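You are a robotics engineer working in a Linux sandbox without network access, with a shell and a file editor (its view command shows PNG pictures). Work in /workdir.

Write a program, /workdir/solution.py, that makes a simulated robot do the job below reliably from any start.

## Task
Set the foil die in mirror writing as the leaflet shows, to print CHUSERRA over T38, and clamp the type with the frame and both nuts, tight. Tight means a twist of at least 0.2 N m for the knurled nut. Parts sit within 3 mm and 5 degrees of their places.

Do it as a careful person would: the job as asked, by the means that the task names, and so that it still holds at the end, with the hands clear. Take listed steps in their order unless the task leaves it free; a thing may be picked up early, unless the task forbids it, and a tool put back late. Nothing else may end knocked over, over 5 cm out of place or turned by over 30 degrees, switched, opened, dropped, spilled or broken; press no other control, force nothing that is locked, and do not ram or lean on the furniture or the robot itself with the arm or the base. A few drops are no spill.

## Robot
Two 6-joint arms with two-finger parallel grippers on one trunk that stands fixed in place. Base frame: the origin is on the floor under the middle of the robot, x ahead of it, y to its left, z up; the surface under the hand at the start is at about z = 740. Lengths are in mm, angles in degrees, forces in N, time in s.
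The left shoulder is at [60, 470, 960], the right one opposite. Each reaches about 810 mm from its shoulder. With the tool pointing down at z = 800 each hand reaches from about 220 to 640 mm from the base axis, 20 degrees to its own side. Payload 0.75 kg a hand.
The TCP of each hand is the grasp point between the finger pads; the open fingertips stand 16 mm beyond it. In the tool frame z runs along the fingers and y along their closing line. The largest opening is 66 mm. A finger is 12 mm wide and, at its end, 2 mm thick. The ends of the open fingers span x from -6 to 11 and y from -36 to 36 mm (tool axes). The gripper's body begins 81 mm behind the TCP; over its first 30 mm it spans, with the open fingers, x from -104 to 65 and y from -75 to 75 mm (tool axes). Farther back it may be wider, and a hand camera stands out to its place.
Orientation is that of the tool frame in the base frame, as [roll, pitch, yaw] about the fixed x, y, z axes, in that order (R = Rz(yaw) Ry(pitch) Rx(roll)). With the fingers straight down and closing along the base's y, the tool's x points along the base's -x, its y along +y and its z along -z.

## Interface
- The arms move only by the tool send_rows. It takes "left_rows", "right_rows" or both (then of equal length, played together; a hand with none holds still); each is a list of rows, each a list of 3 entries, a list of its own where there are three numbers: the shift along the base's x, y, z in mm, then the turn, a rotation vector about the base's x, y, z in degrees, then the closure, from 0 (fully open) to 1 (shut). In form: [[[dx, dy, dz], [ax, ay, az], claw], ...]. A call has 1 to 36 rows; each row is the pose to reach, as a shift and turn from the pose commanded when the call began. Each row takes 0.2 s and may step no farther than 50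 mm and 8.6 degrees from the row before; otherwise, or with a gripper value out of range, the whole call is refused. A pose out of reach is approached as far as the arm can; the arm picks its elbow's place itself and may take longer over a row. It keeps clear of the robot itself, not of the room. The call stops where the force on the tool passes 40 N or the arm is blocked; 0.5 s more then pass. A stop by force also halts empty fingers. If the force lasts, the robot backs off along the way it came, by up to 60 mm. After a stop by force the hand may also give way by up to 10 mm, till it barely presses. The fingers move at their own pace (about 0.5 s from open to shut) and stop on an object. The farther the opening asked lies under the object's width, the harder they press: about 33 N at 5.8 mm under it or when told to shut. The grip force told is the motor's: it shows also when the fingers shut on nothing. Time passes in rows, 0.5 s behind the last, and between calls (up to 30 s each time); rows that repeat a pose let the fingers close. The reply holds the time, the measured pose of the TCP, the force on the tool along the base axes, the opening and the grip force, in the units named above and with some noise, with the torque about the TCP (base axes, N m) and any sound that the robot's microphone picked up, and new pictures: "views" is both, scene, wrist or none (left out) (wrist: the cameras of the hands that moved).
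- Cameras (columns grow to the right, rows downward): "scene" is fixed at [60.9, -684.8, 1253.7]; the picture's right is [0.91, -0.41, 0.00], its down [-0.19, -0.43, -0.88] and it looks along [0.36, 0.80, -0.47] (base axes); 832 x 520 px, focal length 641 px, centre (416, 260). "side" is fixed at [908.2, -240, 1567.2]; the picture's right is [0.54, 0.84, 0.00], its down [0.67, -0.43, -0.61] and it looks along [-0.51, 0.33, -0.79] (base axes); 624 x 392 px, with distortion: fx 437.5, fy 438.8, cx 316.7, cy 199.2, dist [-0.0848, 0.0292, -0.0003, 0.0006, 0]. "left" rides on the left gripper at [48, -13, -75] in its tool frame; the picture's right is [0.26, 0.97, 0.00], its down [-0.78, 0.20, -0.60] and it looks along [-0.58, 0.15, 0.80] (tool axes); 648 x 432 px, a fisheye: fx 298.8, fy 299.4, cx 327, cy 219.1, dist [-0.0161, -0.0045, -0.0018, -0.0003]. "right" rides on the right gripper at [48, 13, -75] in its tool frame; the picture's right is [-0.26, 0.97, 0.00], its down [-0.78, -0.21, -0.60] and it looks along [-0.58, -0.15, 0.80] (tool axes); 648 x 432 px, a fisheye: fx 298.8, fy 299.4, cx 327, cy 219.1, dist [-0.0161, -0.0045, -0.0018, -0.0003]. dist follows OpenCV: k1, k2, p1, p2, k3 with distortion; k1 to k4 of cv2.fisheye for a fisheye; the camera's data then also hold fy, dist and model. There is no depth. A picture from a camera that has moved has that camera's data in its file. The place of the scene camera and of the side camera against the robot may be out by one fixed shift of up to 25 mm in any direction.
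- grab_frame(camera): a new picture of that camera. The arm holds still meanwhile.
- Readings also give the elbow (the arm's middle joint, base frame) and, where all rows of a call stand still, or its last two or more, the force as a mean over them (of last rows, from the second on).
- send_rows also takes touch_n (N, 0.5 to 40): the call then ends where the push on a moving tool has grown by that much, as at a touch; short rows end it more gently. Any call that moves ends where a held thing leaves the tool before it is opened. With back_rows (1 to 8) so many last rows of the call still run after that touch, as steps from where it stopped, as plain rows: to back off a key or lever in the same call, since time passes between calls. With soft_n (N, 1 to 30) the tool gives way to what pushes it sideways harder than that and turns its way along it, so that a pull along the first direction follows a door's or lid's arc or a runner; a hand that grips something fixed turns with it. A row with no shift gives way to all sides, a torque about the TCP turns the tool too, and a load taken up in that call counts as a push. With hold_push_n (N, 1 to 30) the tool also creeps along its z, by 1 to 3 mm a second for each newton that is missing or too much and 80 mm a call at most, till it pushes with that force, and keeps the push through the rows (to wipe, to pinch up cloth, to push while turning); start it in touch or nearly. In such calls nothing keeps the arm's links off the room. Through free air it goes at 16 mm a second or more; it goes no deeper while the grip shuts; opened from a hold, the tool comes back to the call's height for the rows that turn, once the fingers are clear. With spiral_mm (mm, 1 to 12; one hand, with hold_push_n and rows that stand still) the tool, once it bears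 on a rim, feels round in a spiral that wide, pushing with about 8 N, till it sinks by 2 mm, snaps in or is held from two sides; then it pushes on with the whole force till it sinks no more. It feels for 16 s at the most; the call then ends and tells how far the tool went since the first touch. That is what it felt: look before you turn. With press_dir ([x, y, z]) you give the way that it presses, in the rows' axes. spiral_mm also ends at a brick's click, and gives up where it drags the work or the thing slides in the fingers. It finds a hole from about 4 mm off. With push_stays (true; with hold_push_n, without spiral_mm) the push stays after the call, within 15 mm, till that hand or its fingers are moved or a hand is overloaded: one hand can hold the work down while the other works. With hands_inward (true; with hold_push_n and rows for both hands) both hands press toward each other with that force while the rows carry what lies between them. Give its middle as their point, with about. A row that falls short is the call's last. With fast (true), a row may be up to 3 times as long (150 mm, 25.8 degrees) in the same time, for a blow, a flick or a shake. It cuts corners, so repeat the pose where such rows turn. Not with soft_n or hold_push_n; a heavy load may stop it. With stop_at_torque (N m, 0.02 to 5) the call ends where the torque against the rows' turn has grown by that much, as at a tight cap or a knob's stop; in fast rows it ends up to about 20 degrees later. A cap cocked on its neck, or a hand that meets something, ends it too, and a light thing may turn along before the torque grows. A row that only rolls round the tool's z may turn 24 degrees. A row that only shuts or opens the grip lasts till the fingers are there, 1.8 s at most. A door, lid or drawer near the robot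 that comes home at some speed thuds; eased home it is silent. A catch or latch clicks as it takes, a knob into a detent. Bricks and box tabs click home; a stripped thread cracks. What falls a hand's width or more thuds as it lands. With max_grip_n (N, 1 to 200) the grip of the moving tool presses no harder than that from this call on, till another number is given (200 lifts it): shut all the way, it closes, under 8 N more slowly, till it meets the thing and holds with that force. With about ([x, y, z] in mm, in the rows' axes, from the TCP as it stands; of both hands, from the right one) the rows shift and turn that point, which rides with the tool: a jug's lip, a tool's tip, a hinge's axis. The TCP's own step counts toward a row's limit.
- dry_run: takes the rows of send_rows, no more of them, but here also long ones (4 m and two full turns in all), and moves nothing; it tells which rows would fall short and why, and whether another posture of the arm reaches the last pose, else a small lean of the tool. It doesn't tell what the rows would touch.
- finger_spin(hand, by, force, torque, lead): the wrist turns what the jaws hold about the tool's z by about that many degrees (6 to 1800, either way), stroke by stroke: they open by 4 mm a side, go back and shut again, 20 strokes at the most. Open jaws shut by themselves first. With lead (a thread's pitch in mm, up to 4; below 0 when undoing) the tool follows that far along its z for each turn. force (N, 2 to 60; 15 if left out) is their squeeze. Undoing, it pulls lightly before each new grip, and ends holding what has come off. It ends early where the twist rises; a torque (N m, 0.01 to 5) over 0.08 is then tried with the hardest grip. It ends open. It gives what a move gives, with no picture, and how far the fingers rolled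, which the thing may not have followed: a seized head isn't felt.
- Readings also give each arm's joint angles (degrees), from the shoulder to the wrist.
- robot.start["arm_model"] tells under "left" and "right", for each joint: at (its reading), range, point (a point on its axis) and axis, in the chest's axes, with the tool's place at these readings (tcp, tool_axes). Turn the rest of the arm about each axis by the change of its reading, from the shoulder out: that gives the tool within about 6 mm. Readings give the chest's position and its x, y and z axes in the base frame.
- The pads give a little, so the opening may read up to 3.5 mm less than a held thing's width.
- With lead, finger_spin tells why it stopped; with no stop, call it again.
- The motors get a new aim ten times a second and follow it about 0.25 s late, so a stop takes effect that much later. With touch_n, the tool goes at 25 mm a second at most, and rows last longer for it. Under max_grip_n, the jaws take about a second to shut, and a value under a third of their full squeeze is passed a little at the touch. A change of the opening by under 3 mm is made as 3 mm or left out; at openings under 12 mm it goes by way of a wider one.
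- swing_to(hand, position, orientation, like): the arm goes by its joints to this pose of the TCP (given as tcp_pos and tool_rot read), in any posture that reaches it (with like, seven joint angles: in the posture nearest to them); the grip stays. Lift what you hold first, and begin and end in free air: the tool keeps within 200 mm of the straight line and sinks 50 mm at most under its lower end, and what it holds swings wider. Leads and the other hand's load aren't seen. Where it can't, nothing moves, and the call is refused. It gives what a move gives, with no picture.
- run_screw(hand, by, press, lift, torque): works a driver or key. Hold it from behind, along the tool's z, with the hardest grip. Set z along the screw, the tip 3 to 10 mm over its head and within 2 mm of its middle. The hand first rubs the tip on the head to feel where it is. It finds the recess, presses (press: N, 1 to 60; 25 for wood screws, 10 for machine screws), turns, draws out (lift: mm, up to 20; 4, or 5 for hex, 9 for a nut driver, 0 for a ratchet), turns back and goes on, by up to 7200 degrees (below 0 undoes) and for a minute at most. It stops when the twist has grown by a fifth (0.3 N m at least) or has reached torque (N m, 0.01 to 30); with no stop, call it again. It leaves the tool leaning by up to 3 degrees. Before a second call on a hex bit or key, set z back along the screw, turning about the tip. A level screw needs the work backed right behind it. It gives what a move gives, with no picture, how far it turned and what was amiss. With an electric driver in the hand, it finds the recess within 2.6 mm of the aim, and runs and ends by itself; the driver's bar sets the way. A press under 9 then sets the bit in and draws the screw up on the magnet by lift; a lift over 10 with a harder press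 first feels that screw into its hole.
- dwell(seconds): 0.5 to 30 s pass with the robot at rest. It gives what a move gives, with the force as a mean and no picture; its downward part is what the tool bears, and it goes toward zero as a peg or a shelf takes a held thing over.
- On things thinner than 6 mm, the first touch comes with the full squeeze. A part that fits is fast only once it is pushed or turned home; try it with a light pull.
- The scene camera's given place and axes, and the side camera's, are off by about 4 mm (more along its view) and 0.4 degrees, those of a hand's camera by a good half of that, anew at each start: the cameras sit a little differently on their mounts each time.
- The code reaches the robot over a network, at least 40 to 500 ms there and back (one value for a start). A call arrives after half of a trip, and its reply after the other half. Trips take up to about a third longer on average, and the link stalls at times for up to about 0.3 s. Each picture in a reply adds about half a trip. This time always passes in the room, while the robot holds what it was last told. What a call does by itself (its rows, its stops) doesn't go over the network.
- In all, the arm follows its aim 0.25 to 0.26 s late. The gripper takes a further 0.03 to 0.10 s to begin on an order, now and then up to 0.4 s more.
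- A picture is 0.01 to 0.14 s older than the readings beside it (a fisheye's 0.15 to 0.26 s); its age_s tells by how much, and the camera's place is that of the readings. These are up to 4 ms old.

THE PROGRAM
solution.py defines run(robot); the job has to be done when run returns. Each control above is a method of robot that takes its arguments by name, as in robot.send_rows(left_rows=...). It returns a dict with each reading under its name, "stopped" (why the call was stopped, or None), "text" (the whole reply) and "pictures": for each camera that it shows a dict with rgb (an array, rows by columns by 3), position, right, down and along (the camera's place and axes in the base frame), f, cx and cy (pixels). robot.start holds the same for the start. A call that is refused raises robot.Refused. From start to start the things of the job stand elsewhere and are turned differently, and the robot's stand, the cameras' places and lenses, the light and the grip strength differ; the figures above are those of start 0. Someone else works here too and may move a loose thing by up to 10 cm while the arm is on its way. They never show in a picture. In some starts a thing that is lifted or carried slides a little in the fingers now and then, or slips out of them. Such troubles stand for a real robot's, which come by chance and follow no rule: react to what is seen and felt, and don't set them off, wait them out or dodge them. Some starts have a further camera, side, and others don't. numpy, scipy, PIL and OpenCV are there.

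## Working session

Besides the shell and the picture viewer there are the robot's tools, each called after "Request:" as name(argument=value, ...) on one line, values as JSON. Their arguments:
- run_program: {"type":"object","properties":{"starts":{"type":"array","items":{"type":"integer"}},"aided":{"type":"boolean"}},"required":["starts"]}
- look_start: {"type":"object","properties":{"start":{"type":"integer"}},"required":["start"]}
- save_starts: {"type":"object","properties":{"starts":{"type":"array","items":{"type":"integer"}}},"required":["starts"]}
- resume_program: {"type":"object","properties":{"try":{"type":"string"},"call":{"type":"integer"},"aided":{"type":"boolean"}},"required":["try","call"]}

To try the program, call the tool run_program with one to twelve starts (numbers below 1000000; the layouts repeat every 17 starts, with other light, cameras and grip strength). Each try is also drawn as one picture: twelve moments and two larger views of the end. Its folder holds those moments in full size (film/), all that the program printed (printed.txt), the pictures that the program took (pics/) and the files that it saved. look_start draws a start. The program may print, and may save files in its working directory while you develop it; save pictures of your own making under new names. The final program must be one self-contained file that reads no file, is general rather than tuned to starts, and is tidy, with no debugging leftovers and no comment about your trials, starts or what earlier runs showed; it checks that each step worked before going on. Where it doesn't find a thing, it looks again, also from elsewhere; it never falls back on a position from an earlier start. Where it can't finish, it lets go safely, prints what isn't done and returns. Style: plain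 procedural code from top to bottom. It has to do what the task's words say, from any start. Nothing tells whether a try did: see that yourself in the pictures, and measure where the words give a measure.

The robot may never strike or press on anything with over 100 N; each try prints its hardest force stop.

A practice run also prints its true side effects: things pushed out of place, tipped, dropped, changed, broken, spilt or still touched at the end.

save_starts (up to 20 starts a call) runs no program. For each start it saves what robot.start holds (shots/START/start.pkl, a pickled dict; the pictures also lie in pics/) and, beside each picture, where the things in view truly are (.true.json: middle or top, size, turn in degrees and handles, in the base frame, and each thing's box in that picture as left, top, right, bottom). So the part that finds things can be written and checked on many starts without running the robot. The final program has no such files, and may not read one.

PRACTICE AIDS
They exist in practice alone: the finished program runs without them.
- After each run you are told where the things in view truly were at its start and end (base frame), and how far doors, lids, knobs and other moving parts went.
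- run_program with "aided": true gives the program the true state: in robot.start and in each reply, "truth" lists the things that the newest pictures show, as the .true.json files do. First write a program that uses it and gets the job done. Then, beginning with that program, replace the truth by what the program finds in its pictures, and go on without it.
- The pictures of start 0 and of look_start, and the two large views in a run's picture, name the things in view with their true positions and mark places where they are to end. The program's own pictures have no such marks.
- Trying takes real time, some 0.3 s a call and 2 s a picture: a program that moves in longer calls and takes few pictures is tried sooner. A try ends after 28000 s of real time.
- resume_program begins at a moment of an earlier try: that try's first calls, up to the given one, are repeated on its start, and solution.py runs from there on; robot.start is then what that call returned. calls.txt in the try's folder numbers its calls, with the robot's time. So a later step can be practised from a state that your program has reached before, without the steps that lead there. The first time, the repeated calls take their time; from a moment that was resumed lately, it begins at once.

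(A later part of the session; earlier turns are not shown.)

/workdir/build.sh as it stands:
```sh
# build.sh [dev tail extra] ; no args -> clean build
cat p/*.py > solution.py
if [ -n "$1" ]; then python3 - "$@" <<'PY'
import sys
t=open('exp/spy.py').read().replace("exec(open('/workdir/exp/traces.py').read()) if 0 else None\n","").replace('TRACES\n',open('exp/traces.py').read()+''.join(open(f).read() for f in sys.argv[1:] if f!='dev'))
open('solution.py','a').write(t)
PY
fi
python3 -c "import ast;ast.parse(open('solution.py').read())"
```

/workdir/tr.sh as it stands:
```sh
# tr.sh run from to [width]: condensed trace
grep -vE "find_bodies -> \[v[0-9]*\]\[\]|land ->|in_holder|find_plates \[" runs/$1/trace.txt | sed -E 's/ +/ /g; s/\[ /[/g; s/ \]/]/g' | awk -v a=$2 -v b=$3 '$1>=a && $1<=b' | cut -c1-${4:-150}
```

```bash
cd /workdir && bash tr.sh 047_start124 36 9999 170 | grep -v "see_holder" | grep -vE "check_type -> [SERAT38]|height_on" | cut -c1-130 | head -90
```

```text
 39 2541 check_type -> C True -2.8 [-2.8 0.2]/[-2 -2] [-2.8 0.5]/[-8 1] 
 39 2541 check_type -> H True -2.3 [-2.3 0.]/[-1 -2] [-2.3 0.2]/[-7 1] 
 39 2541 check_type -> U True -1.9 [-2. 0.2]/[-6 1] [-1.7 0.2]/[0 -2] 
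 39 2541 adjust_type <C [391.1 26.8 774.1] yaw -115.1 lean 0 |C d[-1.9 -0.2 -0.9] yaw -115 tilt 0>
 39 2541 slacken <nut [363.7 10.6 788.1] yaw -115.1 lean 0 |nut d[-1.3 0.6 7.1] yaw 87 tilt 0>
 40 2548 jaws 33.0 32.9 q5 -121 [([365.0, 10.0, 781.0], 87.0), ([429.0, 146.0, 782.0], -51.0)]
 47 2571 jaws 0 23.6 q5 42 [([365.0, 10.0, 782.0], 88.0), ([429.0, 146.0, 782.0], -51.0)]
 48 2571 STOPPED stopped in row 9 (left hand): the held thing left the tool; the commanded pose is now the measured one
 48 2574 slacken raises Mishap('stopped in row 9 (left hand): the held thing left the tool; the commanded pose is now the measured
 48 2574 adjust_type raises Mishap('stopped in row 9 (left hand): the held thing left the tool; the commanded pose is now the meas
 48 2574 recover
 49 2575 jaws 10.0 9.9 q5 103 [([365.0, 10.0, 782.0], 88.0), ([429.0, 146.0, 782.0], -51.0)]
 51 2579 jaws 66.0 65.7 q5 4 [([365.0, 10.0, 782.0], 88.0), ([429.0, 146.0, 782.0], -51.0)]
 53 2582 find_again <holder [395.1 77.6 767.2] yaw -115.1 lean 0 |holder d[-1.9 -0.4 -0.8] yaw -115 tilt 0>
 58 2604 locate <holder [395.1 77.6 767.2] yaw -115.1 lean 0 |holder d[-1.9 -0.4 -0.8] yaw -115 tilt 0> [v33 v34 v35]
 58 2604 find_plate -> True <holder [395. 78.1 768.] yaw -115.2 lean 0 |holder d[-2. 0.1 -0.] yaw -115 tilt 0> (2s)
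 63 2624 check_type -> C True -2.6 [-2.8 0.3]/[-2 -2] [-2.5 0.2]/[-8 0] 
 63 2624 check_type -> H True -2.2 [-2.3 -0.]/[-1 -2] [-2.2 0.]/[-7 0] 
 63 2624 check_type -> U True -1.9 [-1.8 0.3]/[-6 0] [-2. 0.2]/[0 -2] 
 63 2624 adjust_type <C [390.6 26.2 774.6] yaw -115.1 lean 0 |C d[-2.4 -0.8 -0.4] yaw -115 tilt 0>
 63 2624 slacken <nut [363.2 10.2 788.6] yaw -115.1 lean 0 |nut d[-1.8 0.2 6.6] yaw 88 tilt 0>
 64 2630 jaws 33.0 32.9 q5 -121 [([365.0, 10.0, 782.0], 88.0), ([429.0, 146.0, 782.0], -51.0)]
 71 2654 jaws 0 23.6 q5 42 [([365.0, 10.0, 782.0], 88.0), ([429.0, 146.0, 782.0], -51.0)]
 73 2658 jaws 33.0 33.2 q5 132 [([363.0, 12.0, 782.0], 135.0), ([429.0, 147.0, 782.0], -52.0)]
 75 2663 jaws 0 23.6 q5 42 [([363.0, 11.0, 782.0], 135.0), ([429.0, 146.0, 782.0], -52.0)]
 77 2668 jaws 33.0 33.2 q5 132 [([363.0, 11.0, 782.0], -132.0), ([429.0, 146.0, 782.0], -52.0)]
 78 2669 jaws 33.0 33.2 q5 132 [([363.0, 11.0, 782.0], -132.0), ([429.0, 146.0, 782.0], -52.0)]
 79 2673 slacken <nut [426.7 145.8 788.4] yaw -115.0 lean 0 |nut d[-2.3 -0.2 6.4] yaw -52 tilt 0>
 79 2673 jaws 33.0 33.2 q5 132 [([363.0, 11.0, 782.0], -132.0), ([429.0, 146.0, 782.0], -52.0)]
 85 2692 jaws 0 23.2 q5 -79 [([363.0, 11.0, 782.0], -132.0), ([429.0, 146.0, 782.0], -52.0)]
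 87 2696 jaws 33.0 33.2 q5 11 [([363.0, 11.0, 782.0], -132.0), ([429.0, 146.0, 782.0], 37.0)]
 89 2701 jaws 0 23.2 q5 -79 [([363.0, 11.0, 782.0], -132.0), ([429.0, 146.0, 782.0], 37.0)]
 91 2706 jaws 33.0 33.2 q5 11 [([363.0, 11.0, 782.0], -132.0), ([429.0, 146.0, 783.0], 126.0)]
 92 2707 jaws 33.0 33.2 q5 11 [([363.0, 11.0, 782.0], -132.0), ([429.0, 146.0, 783.0], 126.0)]
 94 2712 jaws 26 26.0 q5 10 [([363.0, 11.0, 782.0], -132.0), ([429.0, 146.0, 783.0], 126.0)]
 99 2728 jaws 0 14.9 q5 -60 [([363.0, 11.0, 782.0], -132.0), ([429.0, 146.0, 783.0], 126.0)]
 103 2734 pull -> [-0.1 -0.8 -0.] wanted [-1.2 -2.4 -0.] (14s)
 105 2736 jaws 26 26.0 q5 -60 [([363.0, 11.0, 782.0], -132.0), ([429.0, 146.0, 783.0], 126.0)]
 109 2751 check_type -> C True -2.2 [-2.2 1.]/[-3 -1] [-2.3 1.]/[-1 -1] [-2.2 0.2]/[6 -4] (8s)
 113 2768 check_type -> C True -2.2 [-2.3 0.8]/[-9 0] [-2.2 0.8]/[-2 -2] 
 113 2768 check_type -> H True -2.5 [-2.5 0.8]/[-7 0] [-2.5 0.8]/[-1 -2] 
 113 2768 check_type -> U True -2.2 [-2.2 0.5]/[-6 0] [-2.2 0.2]/[0 -2] 
 113 2768 adjust_type <H [395.7 40.8 774.4] yaw -116.2 lean 0 |H d[-2.3 -0.2 -0.6] yaw -115 tilt 0>
 113 2768 jaws 26 26.0 q5 -121 [([363.0, 11.0, 782.0], -132.0), ([429.0, 146.0, 783.0], 126.0)]
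 120 2796 jaws 0 15.2 q5 -61 [([363.0, 11.0, 782.0], -132.0), ([429.0, 146.0, 783.0], 126.0)]
 124 2802 pull -> [-0.3 -1.4 0.] wanted [-1.1 -2.2 -0.] (14s)
 126 2804 jaws 26 26.4 q5 -61 [([363.0, 11.0, 782.0], -132.0), ([429.0, 146.0, 783.0], 126.0)]
 128 2815 check_type -> H True -1.0 [-1. 1.]/[-3 -1] [-1. 0.5]/[0 1] (5s)
 133 2833 check_type -> C True -1.2 [-1.2 0.8]/[-2 -2] [-1.1 0.9]/[-9 0] 
 133 2833 check_type -> H True -1.0 [-1. 0.8]/[-1 -2] [-1. 0.8]/[-7 0] 
 133 2833 check_type -> U True -1.0 [-1. 0.8]/[-6 0] [-1. 0.5]/[0 -2] 
 134 2840 jaws 33.0 33.2 q5 -121 [([363.0, 11.0, 782.0], -132.0), ([429.0, 146.0, 783.0], 126.0)]
 140 2860 jaws 0 22.9 q5 132 [([363.0, 11.0, 782.0], -132.0), ([429.0, 146.0, 783.0], 126.0)]
 144 2864 stroke -> 0.09 q5 43/90 w 22.9 f 32.8 at [75.1 -0.2 36.5] (10s)
 145 2865 jaws 33.0 32.9 q5 42 [([363.0, 11.0, 782.0], 139.0), ([429.0, 146.0, 783.0], 126.0)]
 147 2868 jaws 0 22.9 q5 131 [([363.0, 11.0, 782.0], 139.0), ([429.0, 146.0, 783.0], 126.0)]
 149 2870 stroke -> 0.27 q5 107/90 w 22.9 f 32.8 at [75. 0.1 36.5] (4s)
 150 2872 jaws 33.0 32.9 q5 105 [([363.0, 11.0, 782.0], 114.0), ([429.0, 146.0, 783.0], 126.0)]
 151 2873 jaws 33.0 32.9 q5 105 [([363.0, 11.0, 782.0], 114.0), ([429.0, 146.0, 783.0], 126.0)]
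 152 2876 turn_nut -> the first nut 0.19 True (43s)
 152 2876 jaws 33.0 32.9 q5 104 [([363.0, 11.0, 782.0], 114.0), ([429.0, 146.0, 783.0], 126.0)]
 157 2891 jaws 0 23.2 q5 11 [([363.0, 11.0, 782.0], 114.0), ([429.0, 146.0, 783.0], 125.0)]
 162 2896 stroke -> 0.15 q5 -78/90 w 23.2 f 32.5 at [-73.4 0.1 35.8] (13s)
 163 2897 jaws 33.0 33.2 q5 -78 [([363.0, 11.0, 782.0], 114.0), ([429.0, 146.0, 782.0], 36.0)]
 165 2900 jaws 0 23.2 q5 11 [([363.0, 11.0, 782.0], 114.0), ([429.0, 146.0, 782.0], 36.0)]
 170 2904 stroke -> 0.25 q5 -63/90 w 23.2 f 33.5 at [-74.3 -0.1 35.8] (13s)
 171 2906 jaws 33.0 33.2 q5 -64 [([363.0, 11.0, 782.0], 114.0), ([429.0, 146.0, 782.0], -38.0)]
 172 2907 jaws 33.0 33.2 q5 -64 [([363.0, 11.0, 782.0], 114.0), ([429.0, 146.0, 782.0], -38.0)]
 173 2911 turn_nut -> the second nut 0.19 True (48s)
 177 2922 check_type -> C True -1.3 [-1.2 0.5]/[-2 -2] [-1.3 0.8]/[-8 0] 
 177 2922 check_type -> H True -0.9 [-1. 0.5]/[-1 -2] [-0.8 0.5]/[-7 0] 
 177 2922 check_type -> U True -0.8 [-0.8 0.5]/[-6 0] [-0.8 0.2]/[0 -2] 
 177 2922 ===== tightening the first nut
 177 2922 jaws 33.0 33.2 q5 -121 [([363.0, 11.0, 782.0], 114.0), ([429.0, 146.0, 782.0], -38.0)]
 183 2948 jaws 0 24.8 q5 132 [([363.0, 11.0, 782.0], 114.0), ([429.0, 146.0, 782.0], -38.0)]
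 190 2955 stroke -> 0.25 q5 105/90 w 22.9 f 33.6 at [70.6 0.8 31.4] (19s)
 191 2956 jaws 33.0 32.9 q5 104 [([363.0, 12.0, 782.0], 113.0), ([429.0, 146.0, 782.0], -39.0)]
 193 2959 jaws 0 24.8 q5 132 [([362.0, 12.0, 782.0], 113.0), ([429.0, 146.0, 782.0], -39.0)]
 202 2967 stroke -> 0.57 q5 98/90 w 23.2 f 33.6 at [73.6 -0.8 32.2] (29s)
 203 2969 jaws 33.0 33.2 q5 96 [([362.0, 12.0, 782.0], 108.0), ([429.0, 146.0, 782.0], -39.0)]
 204 2970 jaws 33.0 33.2 q5 96 [([362.0, 12.0, 782.0], 108.0), ([429.0, 146.0, 782.0], -39.0)]
 205 2974 turn_nut -> the first nut 0.3 True (78s)
 205 2974 ===== tightening the second nut
 205 2974 jaws 33.0 33.2 q5 95 [([362.0, 12.0, 782.0], 108.0), ([429.0, 146.0, 782.0], -39.0)]
 210 2988 jaws 0 24.8 q5 11 [([362.0, 12.0, 782.0], 108.0), ([429.0, 146.0, 782.0], -39.0)]
 227 3004 stroke -> 0.40 q5 -57/90 w 23.2 f 33.2 at [-77.7 -0.1 32.7] (57s)
 228 3005 jaws 33.0 33.2 q5 -57 [([362.0, 12.0, 782.0], 108.0), ([429.0, 146.0, 782.0], -83.0)]
 229 3006 jaws 33.0 33.2 q5 -57 [([362.0, 12.0, 782.0], 108.0), ([429.0, 146.0, 782.0], -83.0)]
 230 3010 turn_nut -> the second nut 0.3 True (75s)
 230 3010 ===== tightening the first nut
```

```bash
cd /workdir && bash tr.sh 047_start124 230 9999 170 | grep -E "stroke|turn_nut|DONE" | cut -c1-120; cat runs/047_start124/printed.txt; bash build.sh; awk 'length>140' solution.py | wc -l; grep -c "DEV TAIL" solution.py; python3 - <<'EOF'
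import ast,re,builtins
src=open('/workdir/solution.py').read(); t=ast.parse(src)
defs={n.name for n in t.body if isinstance(n,(ast.FunctionDef,ast.ClassDef))}
for n in t.body:
    if isinstance(n,ast.Assign):
        for x in n.targets:
            defs|={y.id for y in ast.walk(x) if isinstance(y,ast.Name)}
print('unused',[d for d in defs if len(re.findall(r'\b'+d+r'\b',src))<2])
names={y.id for y in ast.walk(t) if isinstance(y,ast.Name) and isinstance(y.ctx,ast.Load)}
stored={y.id for y in ast.walk(t) if isinstance(y,ast.Name) and not isinstance(y.ctx,ast.Load)}|{a.arg for a in ast.walk(t) if isinstance(a,ast.arg)}|{n.name for n in ast.walk(t) if isinstance(n,ast.FunctionDef)}
print('undefined',names-stored-defs-set(dir(builtins)))
print('shadowing',sorted({(f.name,y.id) for f in t.body if isinstance(f,ast.FunctionDef) for y in ast.walk(f) if isinstance(y,ast.Name) and isinstance(y.ctx,ast.Store) and y.id in defs and any(isinstance(c,ast.Call) and isinstance(c.func,ast.Name) and c.func.id==y.id for c in ast.walk(f))}))
EOF
diff sol_run045.py solution.py; cp solution.py sol_run048.py
```

```text
 230 3010 turn_nut -> the second nut 0.3 True (75s)
 246 3038 stroke -> 0.53 q5 94/90 w 23.6 f 33.3 at [75.7 -0.6 31.3] (32s)
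 249 3044 turn_nut -> the first nut 0.3 True (56s)
 256 3060 stroke -> 0.41 q5 4/90 w 24.8 f 33.4 at [-75.2 0.1 33.8] (6s)
 259 3066 turn_nut -> the second nut 0.3 True (23s)
 259 3066 DONE
0
0
unused []
undefined {'least_squares', 'suppress', 'trouble', 'cv2', 'np', 'chain', 'Rotation'}
shadowing []
687a688,691
> def seated(kind):
>     return [thing for thing in of_kind(kind) if thing.seat]
> 
> 
1918c1922,1923
<     If it only leans, its seat is marked as crooked. Otherwise, or the third time that it leans, it counts as loose again.
---
>     If it only leans, its seat is marked as crooked. Otherwise, or the third time that it leans, it counts as loose again,
>     unless the nuts keep it in.
1928c1933,1936
<     thing.seat, seat.crooked = None, 0
---
>     seat.crooked = 0
>     if seated("nut"):
>         return True
>     thing.seat = None
1942a1951,1953
>     for nut in seated("nut"):
>         if nut.seat.snug:
>             slacken(nut)
1956c1967
<     types = [thing for thing in of_kind("type") if thing.seat]
---
>     types = seated("type")
1983c1994
<                             ways=nut @ turn(Z, np.arange(0, 360, 30))[:, None]))
---
>                             ways=nut @ turn(Z, np.arange(0, 360, 30))[:, None], snug=False))
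2068c2079,2083
<     """Brings open jaws round a nut on its stud, upright. Gives the arm and the angle by which it has room to turn."""
---
>     """Brings open jaws round a nut on its stud, upright. Gives the arm and the angle by which it has room to turn.
> 
>     The end of the long row is close by; it should lie midway between the sectors that the two fingers sweep.
>     """
>     row_end = 90 + 52.5 * np.sign(nut.seat.pose[0, 3])
2072c2087,2088
<         cost = efforts(S.holder.pose @ tools, NUT_JAWS, room_without(nut)).mean(0)
---
>         aside = np.tile(np.radians(yaws.mean(0) - row_end), 2)
>         cost = efforts(S.holder.pose @ tools, NUT_JAWS, room_without(nut)).mean(0) + 4 * np.abs(np.sin(aside)) - np.cos(aside) / 5
2125a2142,2153
> def slacken(nut):
>     """Undoes a snug nut by half a turn, so that the type under the frame can be slid."""
>     arm, span = reach_round(nut, NUT_SEAT + 5)
>     relax(arm)
>     rest = arm.aim
>     for angle, jaws in [(span, 0), (0, NUT_JAWS)] * (180 // span):
>         play(arm, [rest - [0, 0, 0, 0, 0, angle * arm.side]] * 2)
>         set_jaws(arm, jaws)
>     nut.seat.snug = False
>     let_go(arm, NUT_JAWS)
> 
> 
2130,2131c2158,2159
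<     seated = [] if S.frame.seat or thing is S.frame else [other for other in of_kind("type") if other.seat]
<     neighbours = [other for other in near(thing, 200) if other in movable() + seated]
---
>     removable = movable() + ([] if S.frame.seat or thing is S.frame else seated("type"))
>     neighbours = [other for other in near(thing, 200) if other in removable]
2219a2248,2257
> def clamp_rows(types, nuts):
>     """One step towards having both nuts snug. The rows are checked again after that, as the fingers pass close by them."""
>     S.lined_up = S.lined_up or rows_in_order(types)
>     slack = [seat for seat in nuts if not seat.snug]
>     if S.lined_up and slack:
>         slack[0].snug = turn_nut(slack[0], SNUG)
>         S.lined_up = not all(seat.snug for seat in nuts)
>     return S.lined_up and not slack
> 
> 
2249,2251c2287,2294
<     for twist in (SNUG, TIGHT, TIGHT):
<         for seat in nuts:
<             persist("tightening " + seat.name, turn_nut, seat, twist)
---
>     for seat in types:
>         seat.tolerance = max(seat.tolerance, 2.3)
>     persist("running the nuts down", clamp_rows, types, nuts)
>     for seat in nuts * 2:
>         persist("tightening " + seat.name, turn_nut, seat, TIGHT)
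>     for thing in seated("type"):
>         if abs(offset(thing)) > 3:
>             print(f"Not done: {thing.seat.name} stands more than 3 mm from its place.")
```

Request:
run_program(starts=[133,134,135,136,137,138,139,140,141,142,143,144], aided=false)

```text
start 133: the program ran to its end; ended at 2594 s after 1012 calls; force stops 0; side effects: none; picture: runs/048_start133/film.png
truly, at the start (base frame, mm): type holder middle [387.0, 30.0, 768.0], turned -90.0 degrees; letter c type middle [330.0, -186.0, 762.0], turned 76.0 degrees; letter h type middle [491.0, 60.0, 762.0], turned 13.0 degrees; letter u type middle [476.0, 23.0, 762.0], turned 90.0 degrees; letter s type middle [433.0, 330.0, 762.0], turned -4.0 degrees; letter e type middle [392.0, 327.0, 762.0], turned 136.0 degrees; letter r type middle [340.0, 166.0, 762.0], turned 37.0 degrees; letter r type middle [481.0, 349.0, 762.0], turned 39.0 degrees; letter a type middle [533.0, -63.0, 747.0], turned -32.0 degrees; letter t type middle [441.0, -324.0, 750.0], turned -166.0 degrees; figure three type middle [305.0, 345.0, 762.0], turned 92.0 degrees; figure eight type middle [462.0, -101.0, 762.0], turned 93.0 degrees; clamp frame middle [518.0, 241.0, 751.0], turned -17.0 degrees; knurled nut middle [309.0, 76.0, 753.0], turned -60.0 degrees; knurled nut middle [336.0, -258.0, 753.0], turned -2.0 degrees; figure six type middle [372.0, -115.0, 762.0], turned -90.0 degrees
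truly, at the end (base frame, mm): type holder middle [387.0, 30.0, 768.0], turned -90.0 degrees; letter c type middle [405.0, -21.0, 775.0], turned -90.0 degrees; letter h type middle [405.0, -7.0, 775.0], turned -90.0 degrees; letter u type middle [405.0, 9.0, 775.0], turned -90.0 degrees; letter s type middle [405.0, 24.0, 775.0], turned -90.0 degrees; letter e type middle [405.0, 37.0, 775.0], turned -92.0 degrees; letter r type middle [405.0, 52.0, 775.0], turned -90.0 degrees; letter r type middle [405.0, 66.0, 775.0], turned -90.0 degrees; letter a type middle [405.0, 81.0, 775.0], turned -90.0 degrees; letter t type middle [369.0, 17.0, 775.0], turned -90.0 degrees; figure three type middle [369.0, 30.0, 775.0], turned -90.0 degrees; figure eight type middle [369.0, 42.0, 775.0], turned -90.0 degrees; clamp frame middle [387.0, 29.0, 773.0], turned -90.0 degrees; knurled nut middle [387.0, -45.0, 781.0], turned 147.0 degrees; knurled nut middle [387.0, 105.0, 782.0], turned -73.0 degrees; letter o type middle [372.0, 269.0, 762.0], turned -90.0 degrees

start 134: the program ran to its end; ended at 2385 s after 922 calls; force stops 0; side effects: none; picture: runs/048_start134/film.png
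truly, at the start (base frame, mm): type holder middle [386.0, 27.0, 768.0], turned -91.0 degrees; letter c type middle [495.0, -41.0, 762.0], turned 35.0 degrees; letter h type middle [339.0, 371.0, 748.0], turned 119.0 degrees; letter u type middle [469.0, -272.0, 762.0], turned -143.0 degrees; letter s type middle [329.0, 147.0, 762.0], turned -49.0 degrees; letter e type middle [388.0, 185.0, 762.0], turned 16.0 degrees; letter r type middle [288.0, -145.0, 762.0], turned -142.0 degrees; letter r type middle [500.0, 81.0, 762.0], turned -146.0 degrees; letter a type middle [286.0, 23.0, 762.0], turned 157.0 degrees; letter t type middle [288.0, -81.0, 762.0], turned 119.0 degrees; figure three type middle [316.0, 80.0, 762.0], turned 115.0 degrees; figure eight type middle [316.0, -219.0, 762.0], turned -110.0 degrees; clamp frame middle [514.0, 263.0, 752.0], turned -142.0 degrees; knurled nut middle [270.0, 92.0, 752.0], turned -93.0 degrees; knurled nut middle [420.0, -217.0, 753.0], turned -163.0 degrees; figure six type middle [369.0, -118.0, 762.0], turned -91.0 degrees
truly, at the end (base frame, mm): type holder middle [385.0, 26.0, 768.0], turned -91.0 degrees; letter c type middle [402.0, -25.0, 775.0], turned -91.0 degrees; letter h type middle [403.0, -10.0, 775.0], turned -91.0 degrees; letter u type middle [403.0, 5.0, 775.0], turned -91.0 degrees; letter s type middle [403.0, 18.0, 775.0], turned -91.0 degrees; letter e type middle [403.0, 31.0, 775.0], turned -91.0 degrees; letter r type middle [404.0, 62.0, 775.0], turned -91.0 degrees; letter r type middle [404.0, 46.0, 775.0], turned -92.0 degrees; letter a type middle [404.0, 77.0, 775.0], turned -91.0 degrees; letter t type middle [367.0, 13.0, 775.0], turned -91.0 degrees; figure three type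 middle [367.0, 26.0, 775.0], turned -91.0 degrees; figure eight type middle [368.0, 39.0, 775.0], turned -91.0 degrees; clamp frame middle [386.0, 25.0, 773.0], turned -91.0 degrees; knurled nut middle [387.0, 101.0, 782.0], turned -56.0 degrees; knurled nut middle [384.0, -49.0, 782.0], turned 95.0 degrees; letter o type middle [373.0, 266.0, 762.0], turned -91.0 degrees

start 135: the program ran to its end; ended at 2108 s after 909 calls; force stops 0; side effects: none; picture: runs/048_start135/film.png
truly, at the start (base frame, mm): type holder middle [385.0, -117.0, 768.0], turned -90.0 degrees; letter c type middle [290.0, -87.0, 762.0], turned -120.0 degrees; letter h type middle [300.0, -196.0, 762.0], turned -120.0 degrees; letter u type middle [501.0, -293.0, 762.0], turned -172.0 degrees; letter s type middle [340.0, 64.0, 762.0], turned -7.0 degrees; letter e type middle [428.0, 5.0, 762.0], turned -172.0 degrees; letter r type middle [499.0, -22.0, 762.0], turned -72.0 degrees; letter r type middle [299.0, 199.0, 762.0], turned -78.0 degrees; letter a type middle [354.0, -401.0, 762.0], turned -47.0 degrees; letter t type middle [453.0, -39.0, 762.0], turned -44.0 degrees; figure three type middle [492.0, 127.0, 762.0], turned 40.0 degrees; figure eight type middle [470.0, -200.0, 762.0], turned -27.0 degrees; clamp frame middle [459.0, 190.0, 752.0], turned -2.0 degrees; knurled nut middle [395.0, -318.0, 753.0], turned -38.0 degrees; knurled nut middle [454.0, -266.0, 753.0], turned -28.0 degrees; letter b type middle [304.0, 75.0, 762.0], turned -90.0 degrees
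truly, at the end (base frame, mm): type holder middle [383.0, -118.0, 768.0], turned -89.0 degrees; letter c type middle [402.0, -169.0, 775.0], turned -89.0 degrees; letter h type middle [401.0, -154.0, 775.0], turned -89.0 degrees; letter u type middle [401.0, -139.0, 775.0], turned -89.0 degrees; letter s type middle [401.0, -126.0, 775.0], turned -89.0 degrees; letter e type middle [401.0, -110.0, 775.0], turned -89.0 degrees; letter r type middle [401.0, -96.0, 775.0], turned -89.0 degrees; letter r type middle [400.0, -82.0, 775.0], turned -89.0 degrees; letter a type middle [400.0, -67.0, 775.0], turned -89.0 degrees; letter t type middle [365.0, -131.0, 775.0], turned -89.0 degrees; figure three type middle [365.0, -118.0, 775.0], turned -89.0 degrees; figure eight type middle [365.0, -106.0, 775.0], turned -90.0 degrees; clamp frame middle [383.0, -119.0, 773.0], turned -90.0 degrees; knurled nut middle [382.0, -43.0, 782.0], turned 85.0 degrees; knurled nut middle [383.0, -193.0, 782.0], turned 140.0 degrees; figure six type middle [371.0, -262.0, 762.0], turned -90.0 degrees

start 136: the program ran to its end; ended at 2592 s after 950 calls; force stops 0; side effects: none; picture: runs/048_start136/film.png
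truly, at the start (base frame, mm): type holder middle [499.0, 26.0, 768.0], turned 73.0 degrees; letter c type middle [402.0, -249.0, 762.0], turned 116.0 degrees; letter h type middle [331.0, 78.0, 762.0], turned -13.0 degrees; letter u type middle [441.0, 178.0, 762.0], turned -141.0 degrees; letter s type middle [329.0, 163.0, 762.0], turned -17.0 degrees; letter e type middle [367.0, 143.0, 762.0], turned 6.0 degrees; letter r type middle [334.0, 36.0, 762.0], turned 66.0 degrees; letter r type middle [360.0, 322.0, 762.0], turned 28.0 degrees; letter a type middle [495.0, -284.0, 762.0], turned 114.0 degrees; letter t type middle [359.0, -199.0, 762.0], turned 12.0 degrees; figure three type middle [364.0, 95.0, 762.0], turned -19.0 degrees; figure eight type middle [375.0, -118.0, 762.0], turned 135.0 degrees; clamp frame middle [555.0, 270.0, 752.0], turned -177.0 degrees; knurled nut middle [356.0, -53.0, 753.0], turned 12.0 degrees; knurled nut middle [332.0, -286.0, 753.0], turned 110.0 degrees; letter o type middle [422.0, 269.0, 762.0], turned -90.0 degrees
truly, at the end (base frame, mm): type holder middle [447.0, 19.0, 768.0], turned 72.0 degrees; letter c type middle [446.0, 74.0, 775.0], turned 72.0 degrees; letter h type middle [441.0, 60.0, 775.0], turned 72.0 degrees; letter u type middle [436.0, 45.0, 775.0], turned 72.0 degrees; letter s type middle [432.0, 31.0, 775.0], turned 72.0 degrees; letter e type middle [428.0, 19.0, 775.0], turned 72.0 degrees; letter r type middle [424.0, 6.0, 775.0], turned 72.0 degrees; letter r type middle [419.0, -9.0, 775.0], turned 72.0 degrees; letter a type middle [414.0, -23.0, 775.0], turned 72.0 degrees; letter t type middle [468.0, 26.0, 775.0], turned 72.0 degrees; figure three type middle [464.0, 14.0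, 775.0], turned 72.0 degrees; figure eight type middle [460.0, 2.0, 775.0], turned 72.0 degrees; clamp frame middle [447.0, 20.0, 773.0], turned 72.0 degrees; knurled nut middle [470.0, 90.0, 782.0], turned -36.0 degrees; knurled nut middle [424.0, -52.0, 782.0], turned -155.0 degrees; letter o type middle [422.0, 269.0, 762.0], turned -90.0 degrees

start 137: the program ran to its end; ended at 2462 s after 976 calls; force stops 0; side effects: none; picture: runs/048_start137/film.png
truly, at the start (base frame, mm): type holder middle [486.0, -22.0, 768.0], turned -90.0 degrees; letter c type middle [364.0, 13.0, 754.0], turned 10.0 degrees; letter h type middle [434.0, 218.0, 762.0], turned -180.0 degrees; letter u type middle [414.0, -20.0, 762.0], turned 66.0 degrees; letter s type middle [555.0, 16.0, 762.0], turned -56.0 degrees; letter e type middle [377.0, 131.0, 762.0], turned -110.0 degrees; letter r type middle [377.0, -317.0, 762.0], turned -21.0 degrees; letter r type middle [446.0, 298.0, 762.0], turned 109.0 degrees; letter a type middle [498.0, -354.0, 758.0], turned 153.0 degrees; letter t type middle [446.0, -325.0, 762.0], turned -160.0 degrees; figure three type middle [477.0, 108.0, 762.0], turned -154.0 degrees; figure eight type middle [537.0, -202.0, 762.0], turned -137.0 degrees; clamp frame middle [617.0, 202.0, 751.0], turned 10.0 degrees; knurled nut middle [446.0, -202.0, 753.0], turned -1.0 degrees; knurled nut middle [466.0, -263.0, 753.0], turned -81.0 degrees; figure six type middle [471.0, -167.0, 762.0], turned -90.0 degrees
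truly, at the end (base frame, mm): type holder middle [448.0, -22.0, 768.0], turned -69.0 degrees; letter c type middle [483.0, -63.0, 775.0], turned -69.0 degrees; letter h type middle [478.0, -49.0, 775.0], turned -70.0 degrees; letter u type middle [472.0, -35.0, 775.0], turned -69.0 degrees; letter s type middle [467.0, -22.0, 775.0], turned -69.0 degrees; letter e type middle [462.0, -9.0, 775.0], turned -69.0 degrees; letter r type middle [452.0, 18.0, 775.0], turned -69.0 degrees; letter r type middle [457.0, 5.0, 775.0], turned -69.0 degrees; letter a type middle [447.0, 32.0, 775.0], turned -69.0 degrees; letter t type middle [436.0, -40.0, 775.0], turned -69.0 degrees; figure three type middle [431.0, -28.0, 775.0], turned -69.0 degrees; figure eight type middle [427.0, -16.0, 775.0], turned -69.0 degrees; clamp frame middle [449.0, -22.0, 773.0], turned -69.0 degrees; knurled nut middle [475.0, -92.0, 782.0], turned -81.0 degrees; knurled nut middle [421.0, 49.0, 782.0], turned 136.0 degrees; letter o type middle [472.0, 217.0, 762.0], turned -90.0 degrees

start 138: the program ran to its end; ended at 3217 s after 1236 calls; force stops 0; side effects: none; picture: runs/048_start138/film.png
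truly, at the start (base frame, mm): type holder middle [580.0, 21.0, 768.0], turned 70.0 degrees; letter c type middle [452.0, -159.0, 762.0], turned -16.0 degrees; letter h type middle [436.0, 2.0, 762.0], turned -17.0 degrees; letter u type middle [528.0, -226.0, 762.0], turned 7.0 degrees; letter s type middle [555.0, 366.0, 757.0], turned 15.0 degrees; letter e type middle [482.0, -1.0, 762.0], turned -17.0 degrees; letter r type middle [485.0, 151.0, 762.0], turned 170.0 degrees; letter r type middle [404.0, 159.0, 747.0], turned -169.0 degrees; letter a type middle [617.0, -250.0, 762.0], turned 43.0 degrees; letter t type middle [494.0, -234.0, 762.0], turned 103.0 degrees; figure three type middle [446.0, 290.0, 762.0], turned 46.0 degrees; figure eight type middle [493.0, -315.0, 746.0], turned -13.0 degrees; clamp frame middle [676.0, 306.0, 749.0], turned -89.0 degrees; knurled nut middle [563.0, -119.0, 753.0], turned -25.0 degrees; knurled nut middle [498.0, -185.0, 753.0], turned -89.0 degrees; figure six type middle [522.0, -115.0, 762.0], turned -90.0 degrees
truly, at the end (base frame, mm): type holder middle [454.0, 15.0, 768.0], turned 81.0 degrees; letter c type middle [444.0, 68.0, 775.0], turned 81.0 degrees; letter h type middle [442.0, 53.0, 775.0], turned 81.0 degrees; letter u type middle [439.0, 38.0, 775.0], turned 81.0 degrees; letter s type middle [437.0, 25.0, 775.0], turned 80.0 degrees; letter e type middle [435.0, 11.0, 775.0], turned 81.0 degrees; letter r type middle [433.0, -4.0, 775.0], turned 81.0 degrees; letter r type middle [431.0, -18.0, 775.0], turned 81.0 degrees; letter a type middle [428.0, -33.0, 775.0], turned 81.0 degrees; letter t type middle [474.0, 25.0, 775.0], turned 81.0 degrees; figure three type middle [472.0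, 12.0, 775.0], turned 81.0 degrees; figure eight type middle [470.0, 0.0, 775.0], turned 81.0 degrees; clamp frame middle [453.0, 15.0, 773.0], turned 81.0 degrees; knurled nut middle [466.0, 89.0, 781.0], turned 82.0 degrees; knurled nut middle [442.0, -59.0, 782.0], turned -12.0 degrees; letter b type middle [457.0, 222.0, 762.0], turned -90.0 degrees

start 139: the program ran to its end; ended at 3059 s after 1158 calls; force stops 0; side effects: none; picture: runs/048_start139/film.png
truly, at the start (base frame, mm): type holder middle [396.0, 66.0, 768.0], turned -4.0 degrees; letter c type middle [440.0, -243.0, 762.0], turned 179.0 degrees; letter h type middle [528.0, 79.0, 762.0], turned -93.0 degrees; letter u type middle [344.0, -35.0, 762.0], turned -124.0 degrees; letter s type middle [584.0, -19.0, 746.0], turned 3.0 degrees; letter e type middle [483.0, -102.0, 762.0], turned -123.0 degrees; letter r type middle [426.0, -289.0, 762.0], turned -60.0 degrees; letter r type middle [400.0, -17.0, 762.0], turned 67.0 degrees; letter a type middle [498.0, -175.0, 762.0], turned -119.0 degrees; letter t type middle [532.0, -68.0, 762.0], turned -85.0 degrees; figure three type middle [434.0, 311.0, 762.0], turned 128.0 degrees; figure eight type middle [527.0, -14.0, 762.0], turned 59.0 degrees; clamp frame middle [529.0, 303.0, 752.0], turned -87.0 degrees; knurled nut middle [366.0, 141.0, 753.0], turned 175.0 degrees; knurled nut middle [445.0, -17.0, 753.0], turned -41.0 degrees; letter b type middle [357.0, 222.0, 762.0], turned -90.0 degrees
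truly, at the end (base frame, mm): type holder middle [401.0, 83.0, 768.0], turned 7.0 degrees; letter c type middle [449.0, 107.0, 775.0], turned 7.0 degrees; letter h type middle [434.0, 106.0, 775.0], turned 7.0 degrees; letter u type middle [419.0, 104.0, 775.0], turned 7.0 degrees; letter s type middle [406.0, 102.0, 775.0], turned 7.0 degrees; letter e type middle [391.0, 100.0, 775.0], turned 7.0 degrees; letter r type middle [363.0, 97.0, 775.0], turned 7.0 degrees; letter r type middle [377.0, 99.0, 775.0], turned 7.0 degrees; letter a type middle [348.0, 95.0, 775.0], turned 7.0 degrees; letter t type middle [416.0, 67.0, 775.0], turned 7.0 degrees; figure three type middle [403.0, 66.0, 775.0], turned 7.0 degrees; figure eight type middle [390.0, 64.0, 775.0], turned 7.0 degrees; clamp frame middle [401.0, 84.0, 773.0], turned 7.0 degrees; knurled nut middle [475.0, 92.0, 782.0], turned 134.0 degrees; knurled nut middle [326.0, 74.0, 782.0], turned -34.0 degrees; letter o type middle [422.0, 269.0, 762.0], turned -90.0 degrees

start 140: the program ran to its end; ended at 2706 s after 1060 calls; force stops 0; side effects: none; picture: runs/048_start140/film.png
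truly, at the start (base frame, mm): type holder middle [397.0, 48.0, 768.0], turned 90.0 degrees; letter c type middle [302.0, -18.0, 762.0], turned 49.0 degrees; letter h type middle [301.0, 345.0, 762.0], turned -118.0 degrees; letter u type middle [371.0, -268.0, 762.0], turned -81.0 degrees; letter s type middle [401.0, 234.0, 762.0], turned 3.0 degrees; letter e type middle [501.0, -106.0, 762.0], turned -161.0 degrees; letter r type middle [392.0, 173.0, 762.0], turned 28.0 degrees; letter r type middle [280.0, 35.0, 762.0], turned -166.0 degrees; letter a type middle [323.0, -340.0, 754.0], turned 113.0 degrees; letter t type middle [429.0, -325.0, 750.0], turned -157.0 degrees; figure three type middle [282.0, 86.0, 762.0], turned 12.0 degrees; figure eight type middle [488.0, -43.0, 762.0], turned -90.0 degrees; clamp frame middle [494.0, 267.0, 752.0], turned -64.0 degrees; knurled nut middle [497.0, 35.0, 753.0], turned 158.0 degrees; knurled nut middle [467.0, -276.0, 753.0], turned 163.0 degrees; letter b type middle [307.0, 222.0, 762.0], turned -90.0 degrees
truly, at the end (base frame, mm): type holder middle [396.0, 48.0, 768.0], turned 90.0 degrees; letter c type middle [378.0, 100.0, 775.0], turned 89.0 degrees; letter h type middle [378.0, 85.0, 775.0], turned 89.0 degrees; letter u type middle [378.0, 70.0, 775.0], turned 89.0 degrees; letter s type middle [378.0, 56.0, 775.0], turned 89.0 degrees; letter e type middle [378.0, 42.0, 775.0], turned 89.0 degrees; letter r type middle [378.0, 12.0, 775.0], turned 90.0 degrees; letter r type middle [378.0, 27.0, 775.0], turned 89.0 degrees; letter a type middle [378.0, -2.0, 775.0], turned 90.0 degrees; letter t type middle [414.0, 61.0, 775.0], turned 89.0 degrees; figure three type middle [414.0, 48.0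, 775.0], turned 89.0 degrees; figure eight type middle [414.0, 36.0, 775.0], turned 89.0 degrees; clamp frame middle [396.0, 49.0, 773.0], turned 89.0 degrees; knurled nut middle [397.0, 123.0, 782.0], turned -119.0 degrees; knurled nut middle [395.0, -27.0, 782.0], turned 106.0 degrees; letter o type middle [372.0, 269.0, 762.0], turned -90.0 degrees

start 141: the program ran to its end; ended at 2514 s after 994 calls; force stops 0; side effects: none; picture: runs/048_start141/film.png
truly, at the start (base frame, mm): type holder middle [437.0, 80.0, 768.0], turned -90.0 degrees; letter c type middle [511.0, 99.0, 762.0], turned 134.0 degrees; letter h type middle [379.0, 235.0, 762.0], turned -136.0 degrees; letter u type middle [351.0, 17.0, 762.0], turned -154.0 degrees; letter s type middle [338.0, 354.0, 762.0], turned 120.0 degrees; letter e type middle [527.0, 168.0, 762.0], turned 100.0 degrees; letter r type middle [301.0, 61.0, 747.0], turned -180.0 degrees; letter r type middle [332.0, -59.0, 762.0], turned 166.0 degrees; letter a type middle [313.0, -207.0, 754.0], turned -166.0 degrees; letter t type middle [470.0, -42.0, 762.0], turned 9.0 degrees; figure three type middle [382.0, 316.0, 762.0], turned -157.0 degrees; figure eight type middle [547.0, 39.0, 762.0], turned 9.0 degrees; clamp frame middle [546.0, 269.0, 752.0], turned -147.0 degrees; knurled nut middle [357.0, 148.0, 753.0], turned -38.0 degrees; knurled nut middle [359.0, -198.0, 753.0], turned -164.0 degrees; letter b type middle [357.0, 272.0, 762.0], turned -90.0 degrees
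truly, at the end (base frame, mm): type holder middle [415.0, 88.0, 768.0], turned -106.0 degrees; letter c type middle [418.0, 34.0, 775.0], turned -107.0 degrees; letter h type middle [422.0, 49.0, 775.0], turned -107.0 degrees; letter u type middle [427.0, 63.0, 775.0], turned -106.0 degrees; letter s type middle [431.0, 76.0, 775.0], turned -106.0 degrees; letter e type middle [434.0, 88.0, 775.0], turned -106.0 degrees; letter r type middle [442.0, 116.0, 775.0], turned -107.0 degrees; letter r type middle [438.0, 102.0, 775.0], turned -106.0 degrees; letter a type middle [447.0, 132.0, 775.0], turned -107.0 degrees; letter t type middle [395.0, 81.0, 775.0], turned -106.0 degrees; figure three type middle [398.0, 93.0, 775.0], turned -106.0 degrees; figure eight type middle [402.0, 105.0, 775.0], turned -107.0 degrees; clamp frame middle [416.0, 88.0, 773.0], turned -107.0 degrees; knurled nut middle [394.0, 16.0, 782.0], turned 164.0 degrees; knurled nut middle [436.0, 160.0, 782.0], turned -130.0 degrees; letter o type middle [422.0, 319.0, 762.0], turned -90.0 degrees

start 142: the program ran to its end; ended at 2745 s after 1055 calls; force stops 0; side effects: none; picture: runs/048_start142/film.png
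truly, at the start (base frame, mm): type holder middle [487.0, -20.0, 768.0], turned -90.0 degrees; letter c type middle [383.0, -128.0, 762.0], turned -60.0 degrees; letter h type middle [583.0, 13.0, 762.0], turned -16.0 degrees; letter u type middle [465.0, -328.0, 762.0], turned 146.0 degrees; letter s type middle [386.0, 22.0, 762.0], turned 140.0 degrees; letter e type middle [490.0, 279.0, 762.0], turned 108.0 degrees; letter r type middle [570.0, -118.0, 762.0], turned 109.0 degrees; letter r type middle [418.0, -76.0, 762.0], turned 139.0 degrees; letter a type middle [527.0, -374.0, 750.0], turned 11.0 degrees; letter t type middle [529.0, -140.0, 762.0], turned -106.0 degrees; figure three type middle [379.0, 62.0, 762.0], turned -70.0 degrees; figure eight type middle [555.0, -302.0, 762.0], turned -169.0 degrees; clamp frame middle [593.0, 202.0, 752.0], turned 95.0 degrees; knurled nut middle [593.0, -203.0, 753.0], turned 56.0 degrees; knurled nut middle [491.0, -208.0, 753.0], turned -109.0 degrees; letter b type middle [407.0, 172.0, 762.0], turned -90.0 degrees
truly, at the end (base frame, mm): type holder middle [451.0, -21.0, 768.0], turned -74.0 degrees; letter c type middle [483.0, -65.0, 775.0], turned -74.0 degrees; letter h type middle [479.0, -51.0, 775.0], turned -74.0 degrees; letter u type middle [474.0, -36.0, 775.0], turned -74.0 degrees; letter s type middle [471.0, -23.0, 775.0], turned -74.0 degrees; letter e type middle [467.0, -11.0, 775.0], turned -74.0 degrees; letter r type middle [463.0, 2.0, 775.0], turned -74.0 degrees; letter r type middle [459.0, 18.0, 775.0], turned -75.0 degrees; letter a type middle [455.0, 33.0, 775.0], turned -74.0 degrees; letter t type middle [438.0, -38.0, 775.0], turned -74.0 degrees; figure three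 type middle [434.0, -26.0, 775.0], turned -74.0 degrees; figure eight type middle [431.0, -14.0, 775.0], turned -74.0 degrees; clamp frame middle [452.0, -22.0, 773.0], turned -74.0 degrees; knurled nut middle [431.0, 51.0, 782.0], turned -167.0 degrees; knurled nut middle [472.0, -93.0, 782.0], turned 119.0 degrees; letter o type middle [472.0, 219.0, 762.0], turned -90.0 degrees

start 143: the program ran to its end; ended at 2301 s after 885 calls; force stops 0; side effects: none; picture: runs/048_start143/film.png
truly, at the start (base frame, mm): type holder middle [380.0, 68.0, 768.0], turned -90.0 degrees; letter c type middle [276.0, -97.0, 762.0], turned -80.0 degrees; letter h type middle [466.0, 57.0, 762.0], turned -69.0 degrees; letter u type middle [419.0, -139.0, 762.0], turned -10.0 degrees; letter s type middle [457.0, -15.0, 762.0], turned 82.0 degrees; letter e type middle [304.0, 96.0, 762.0], turned -173.0 degrees; letter r type middle [312.0, 15.0, 762.0], turned 58.0 degrees; letter r type middle [517.0, 253.0, 758.0], turned -77.0 degrees; letter a type middle [270.0, -152.0, 762.0], turned 66.0 degrees; letter t type middle [480.0, -240.0, 762.0], turned -71.0 degrees; figure three type middle [278.0, 171.0, 762.0], turned 139.0 degrees; figure eight type middle [420.0, -227.0, 762.0], turned 4.0 degrees; clamp frame middle [436.0, 378.0, 752.0], turned -4.0 degrees; knurled nut middle [486.0, -70.0, 753.0], turned -15.0 degrees; knurled nut middle [370.0, -197.0, 753.0], turned -57.0 degrees; figure six type middle [364.0, -77.0, 762.0], turned -90.0 degrees
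truly, at the end (base frame, mm): type holder middle [379.0, 67.0, 768.0], turned -91.0 degrees; letter c type middle [396.0, 16.0, 775.0], turned -91.0 degrees; letter h type middle [397.0, 31.0, 775.0], turned -91.0 degrees; letter u type middle [397.0, 46.0, 775.0], turned -91.0 degrees; letter s type middle [397.0, 59.0, 775.0], turned -91.0 degrees; letter e type middle [398.0, 73.0, 775.0], turned -91.0 degrees; letter r type middle [398.0, 88.0, 775.0], turned -91.0 degrees; letter r type middle [398.0, 103.0, 775.0], turned -91.0 degrees; letter a type middle [398.0, 118.0, 775.0], turned -91.0 degrees; letter t type middle [361.0, 55.0, 775.0], turned -91.0 degrees; figure three type middle [361.0, 68.0, 775.0], turned -91.0 degrees; figure eight type middle [362.0, 80.0, 775.0], turned -91.0 degrees; clamp frame middle [380.0, 67.0, 773.0], turned -91.0 degrees; knurled nut middle [378.0, -8.0, 782.0], turned -111.0 degrees; knurled nut middle [381.0, 142.0, 782.0], turned -24.0 degrees; letter o type middle [366.0, 307.0, 762.0], turned -90.0 degrees

start 144: the program ran to its end; ended at 2641 s after 1054 calls; force stops 0; side effects: none; picture: runs/048_start144/film.png
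truly, at the start (base frame, mm): type holder middle [433.0, 77.0, 768.0], turned -90.0 degrees; letter c type middle [521.0, 123.0, 762.0], turned 43.0 degrees; letter h type middle [340.0, 415.0, 748.0], turned -78.0 degrees; letter u type middle [467.0, -43.0, 762.0], turned 152.0 degrees; letter s type middle [325.0, 158.0, 762.0], turned 23.0 degrees; letter e type middle [333.0, 201.0, 762.0], turned 16.0 degrees; letter r type middle [334.0, -225.0, 762.0], turned -70.0 degrees; letter r type middle [584.0, 356.0, 747.0], turned 31.0 degrees; letter a type middle [531.0, -229.0, 762.0], turned -77.0 degrees; letter t type middle [351.0, 103.0, 762.0], turned 113.0 degrees; figure three type middle [577.0, 166.0, 746.0], turned 37.0 degrees; figure eight type middle [470.0, -132.0, 762.0], turned -23.0 degrees; clamp frame middle [507.0, 292.0, 752.0], turned -90.0 degrees; knurled nut middle [441.0, 218.0, 753.0], turned -173.0 degrees; knurled nut middle [539.0, -147.0, 753.0], turned -132.0 degrees; figure six type middle [419.0, -68.0, 762.0], turned -90.0 degrees
truly, at the end (base frame, mm): type holder middle [398.0, 80.0, 768.0], turned -115.0 degrees; letter c type middle [394.0, 26.0, 775.0], turned -115.0 degrees; letter h type middle [400.0, 39.0, 775.0], turned -115.0 degrees; letter u type middle [406.0, 53.0, 775.0], turned -115.0 degrees; letter s type middle [412.0, 65.0, 775.0], turned -115.0 degrees; letter e type middle [417.0, 77.0, 775.0], turned -115.0 degrees; letter r type middle [423.0, 91.0, 775.0], turned -115.0 degrees; letter r type middle [430.0, 105.0, 775.0], turned -115.0 degrees; letter a type middle [436.0, 119.0, 775.0], turned -115.0 degrees; letter t type middle [377.0, 76.0, 775.0], turned -115.0 degrees; figure three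 type middle [382.0, 87.0, 775.0], turned -115.0 degrees; figure eight type middle [388.0, 99.0, 775.0], turned -115.0 degrees; clamp frame middle [399.0, 79.0, 773.0], turned -115.0 degrees; knurled nut middle [367.0, 12.0, 782.0], turned 24.0 degrees; knurled nut middle [430.0, 148.0, 782.0], turned -148.0 degrees; letter o type middle [417.0, 316.0, 762.0], turned -90.0 degrees
```

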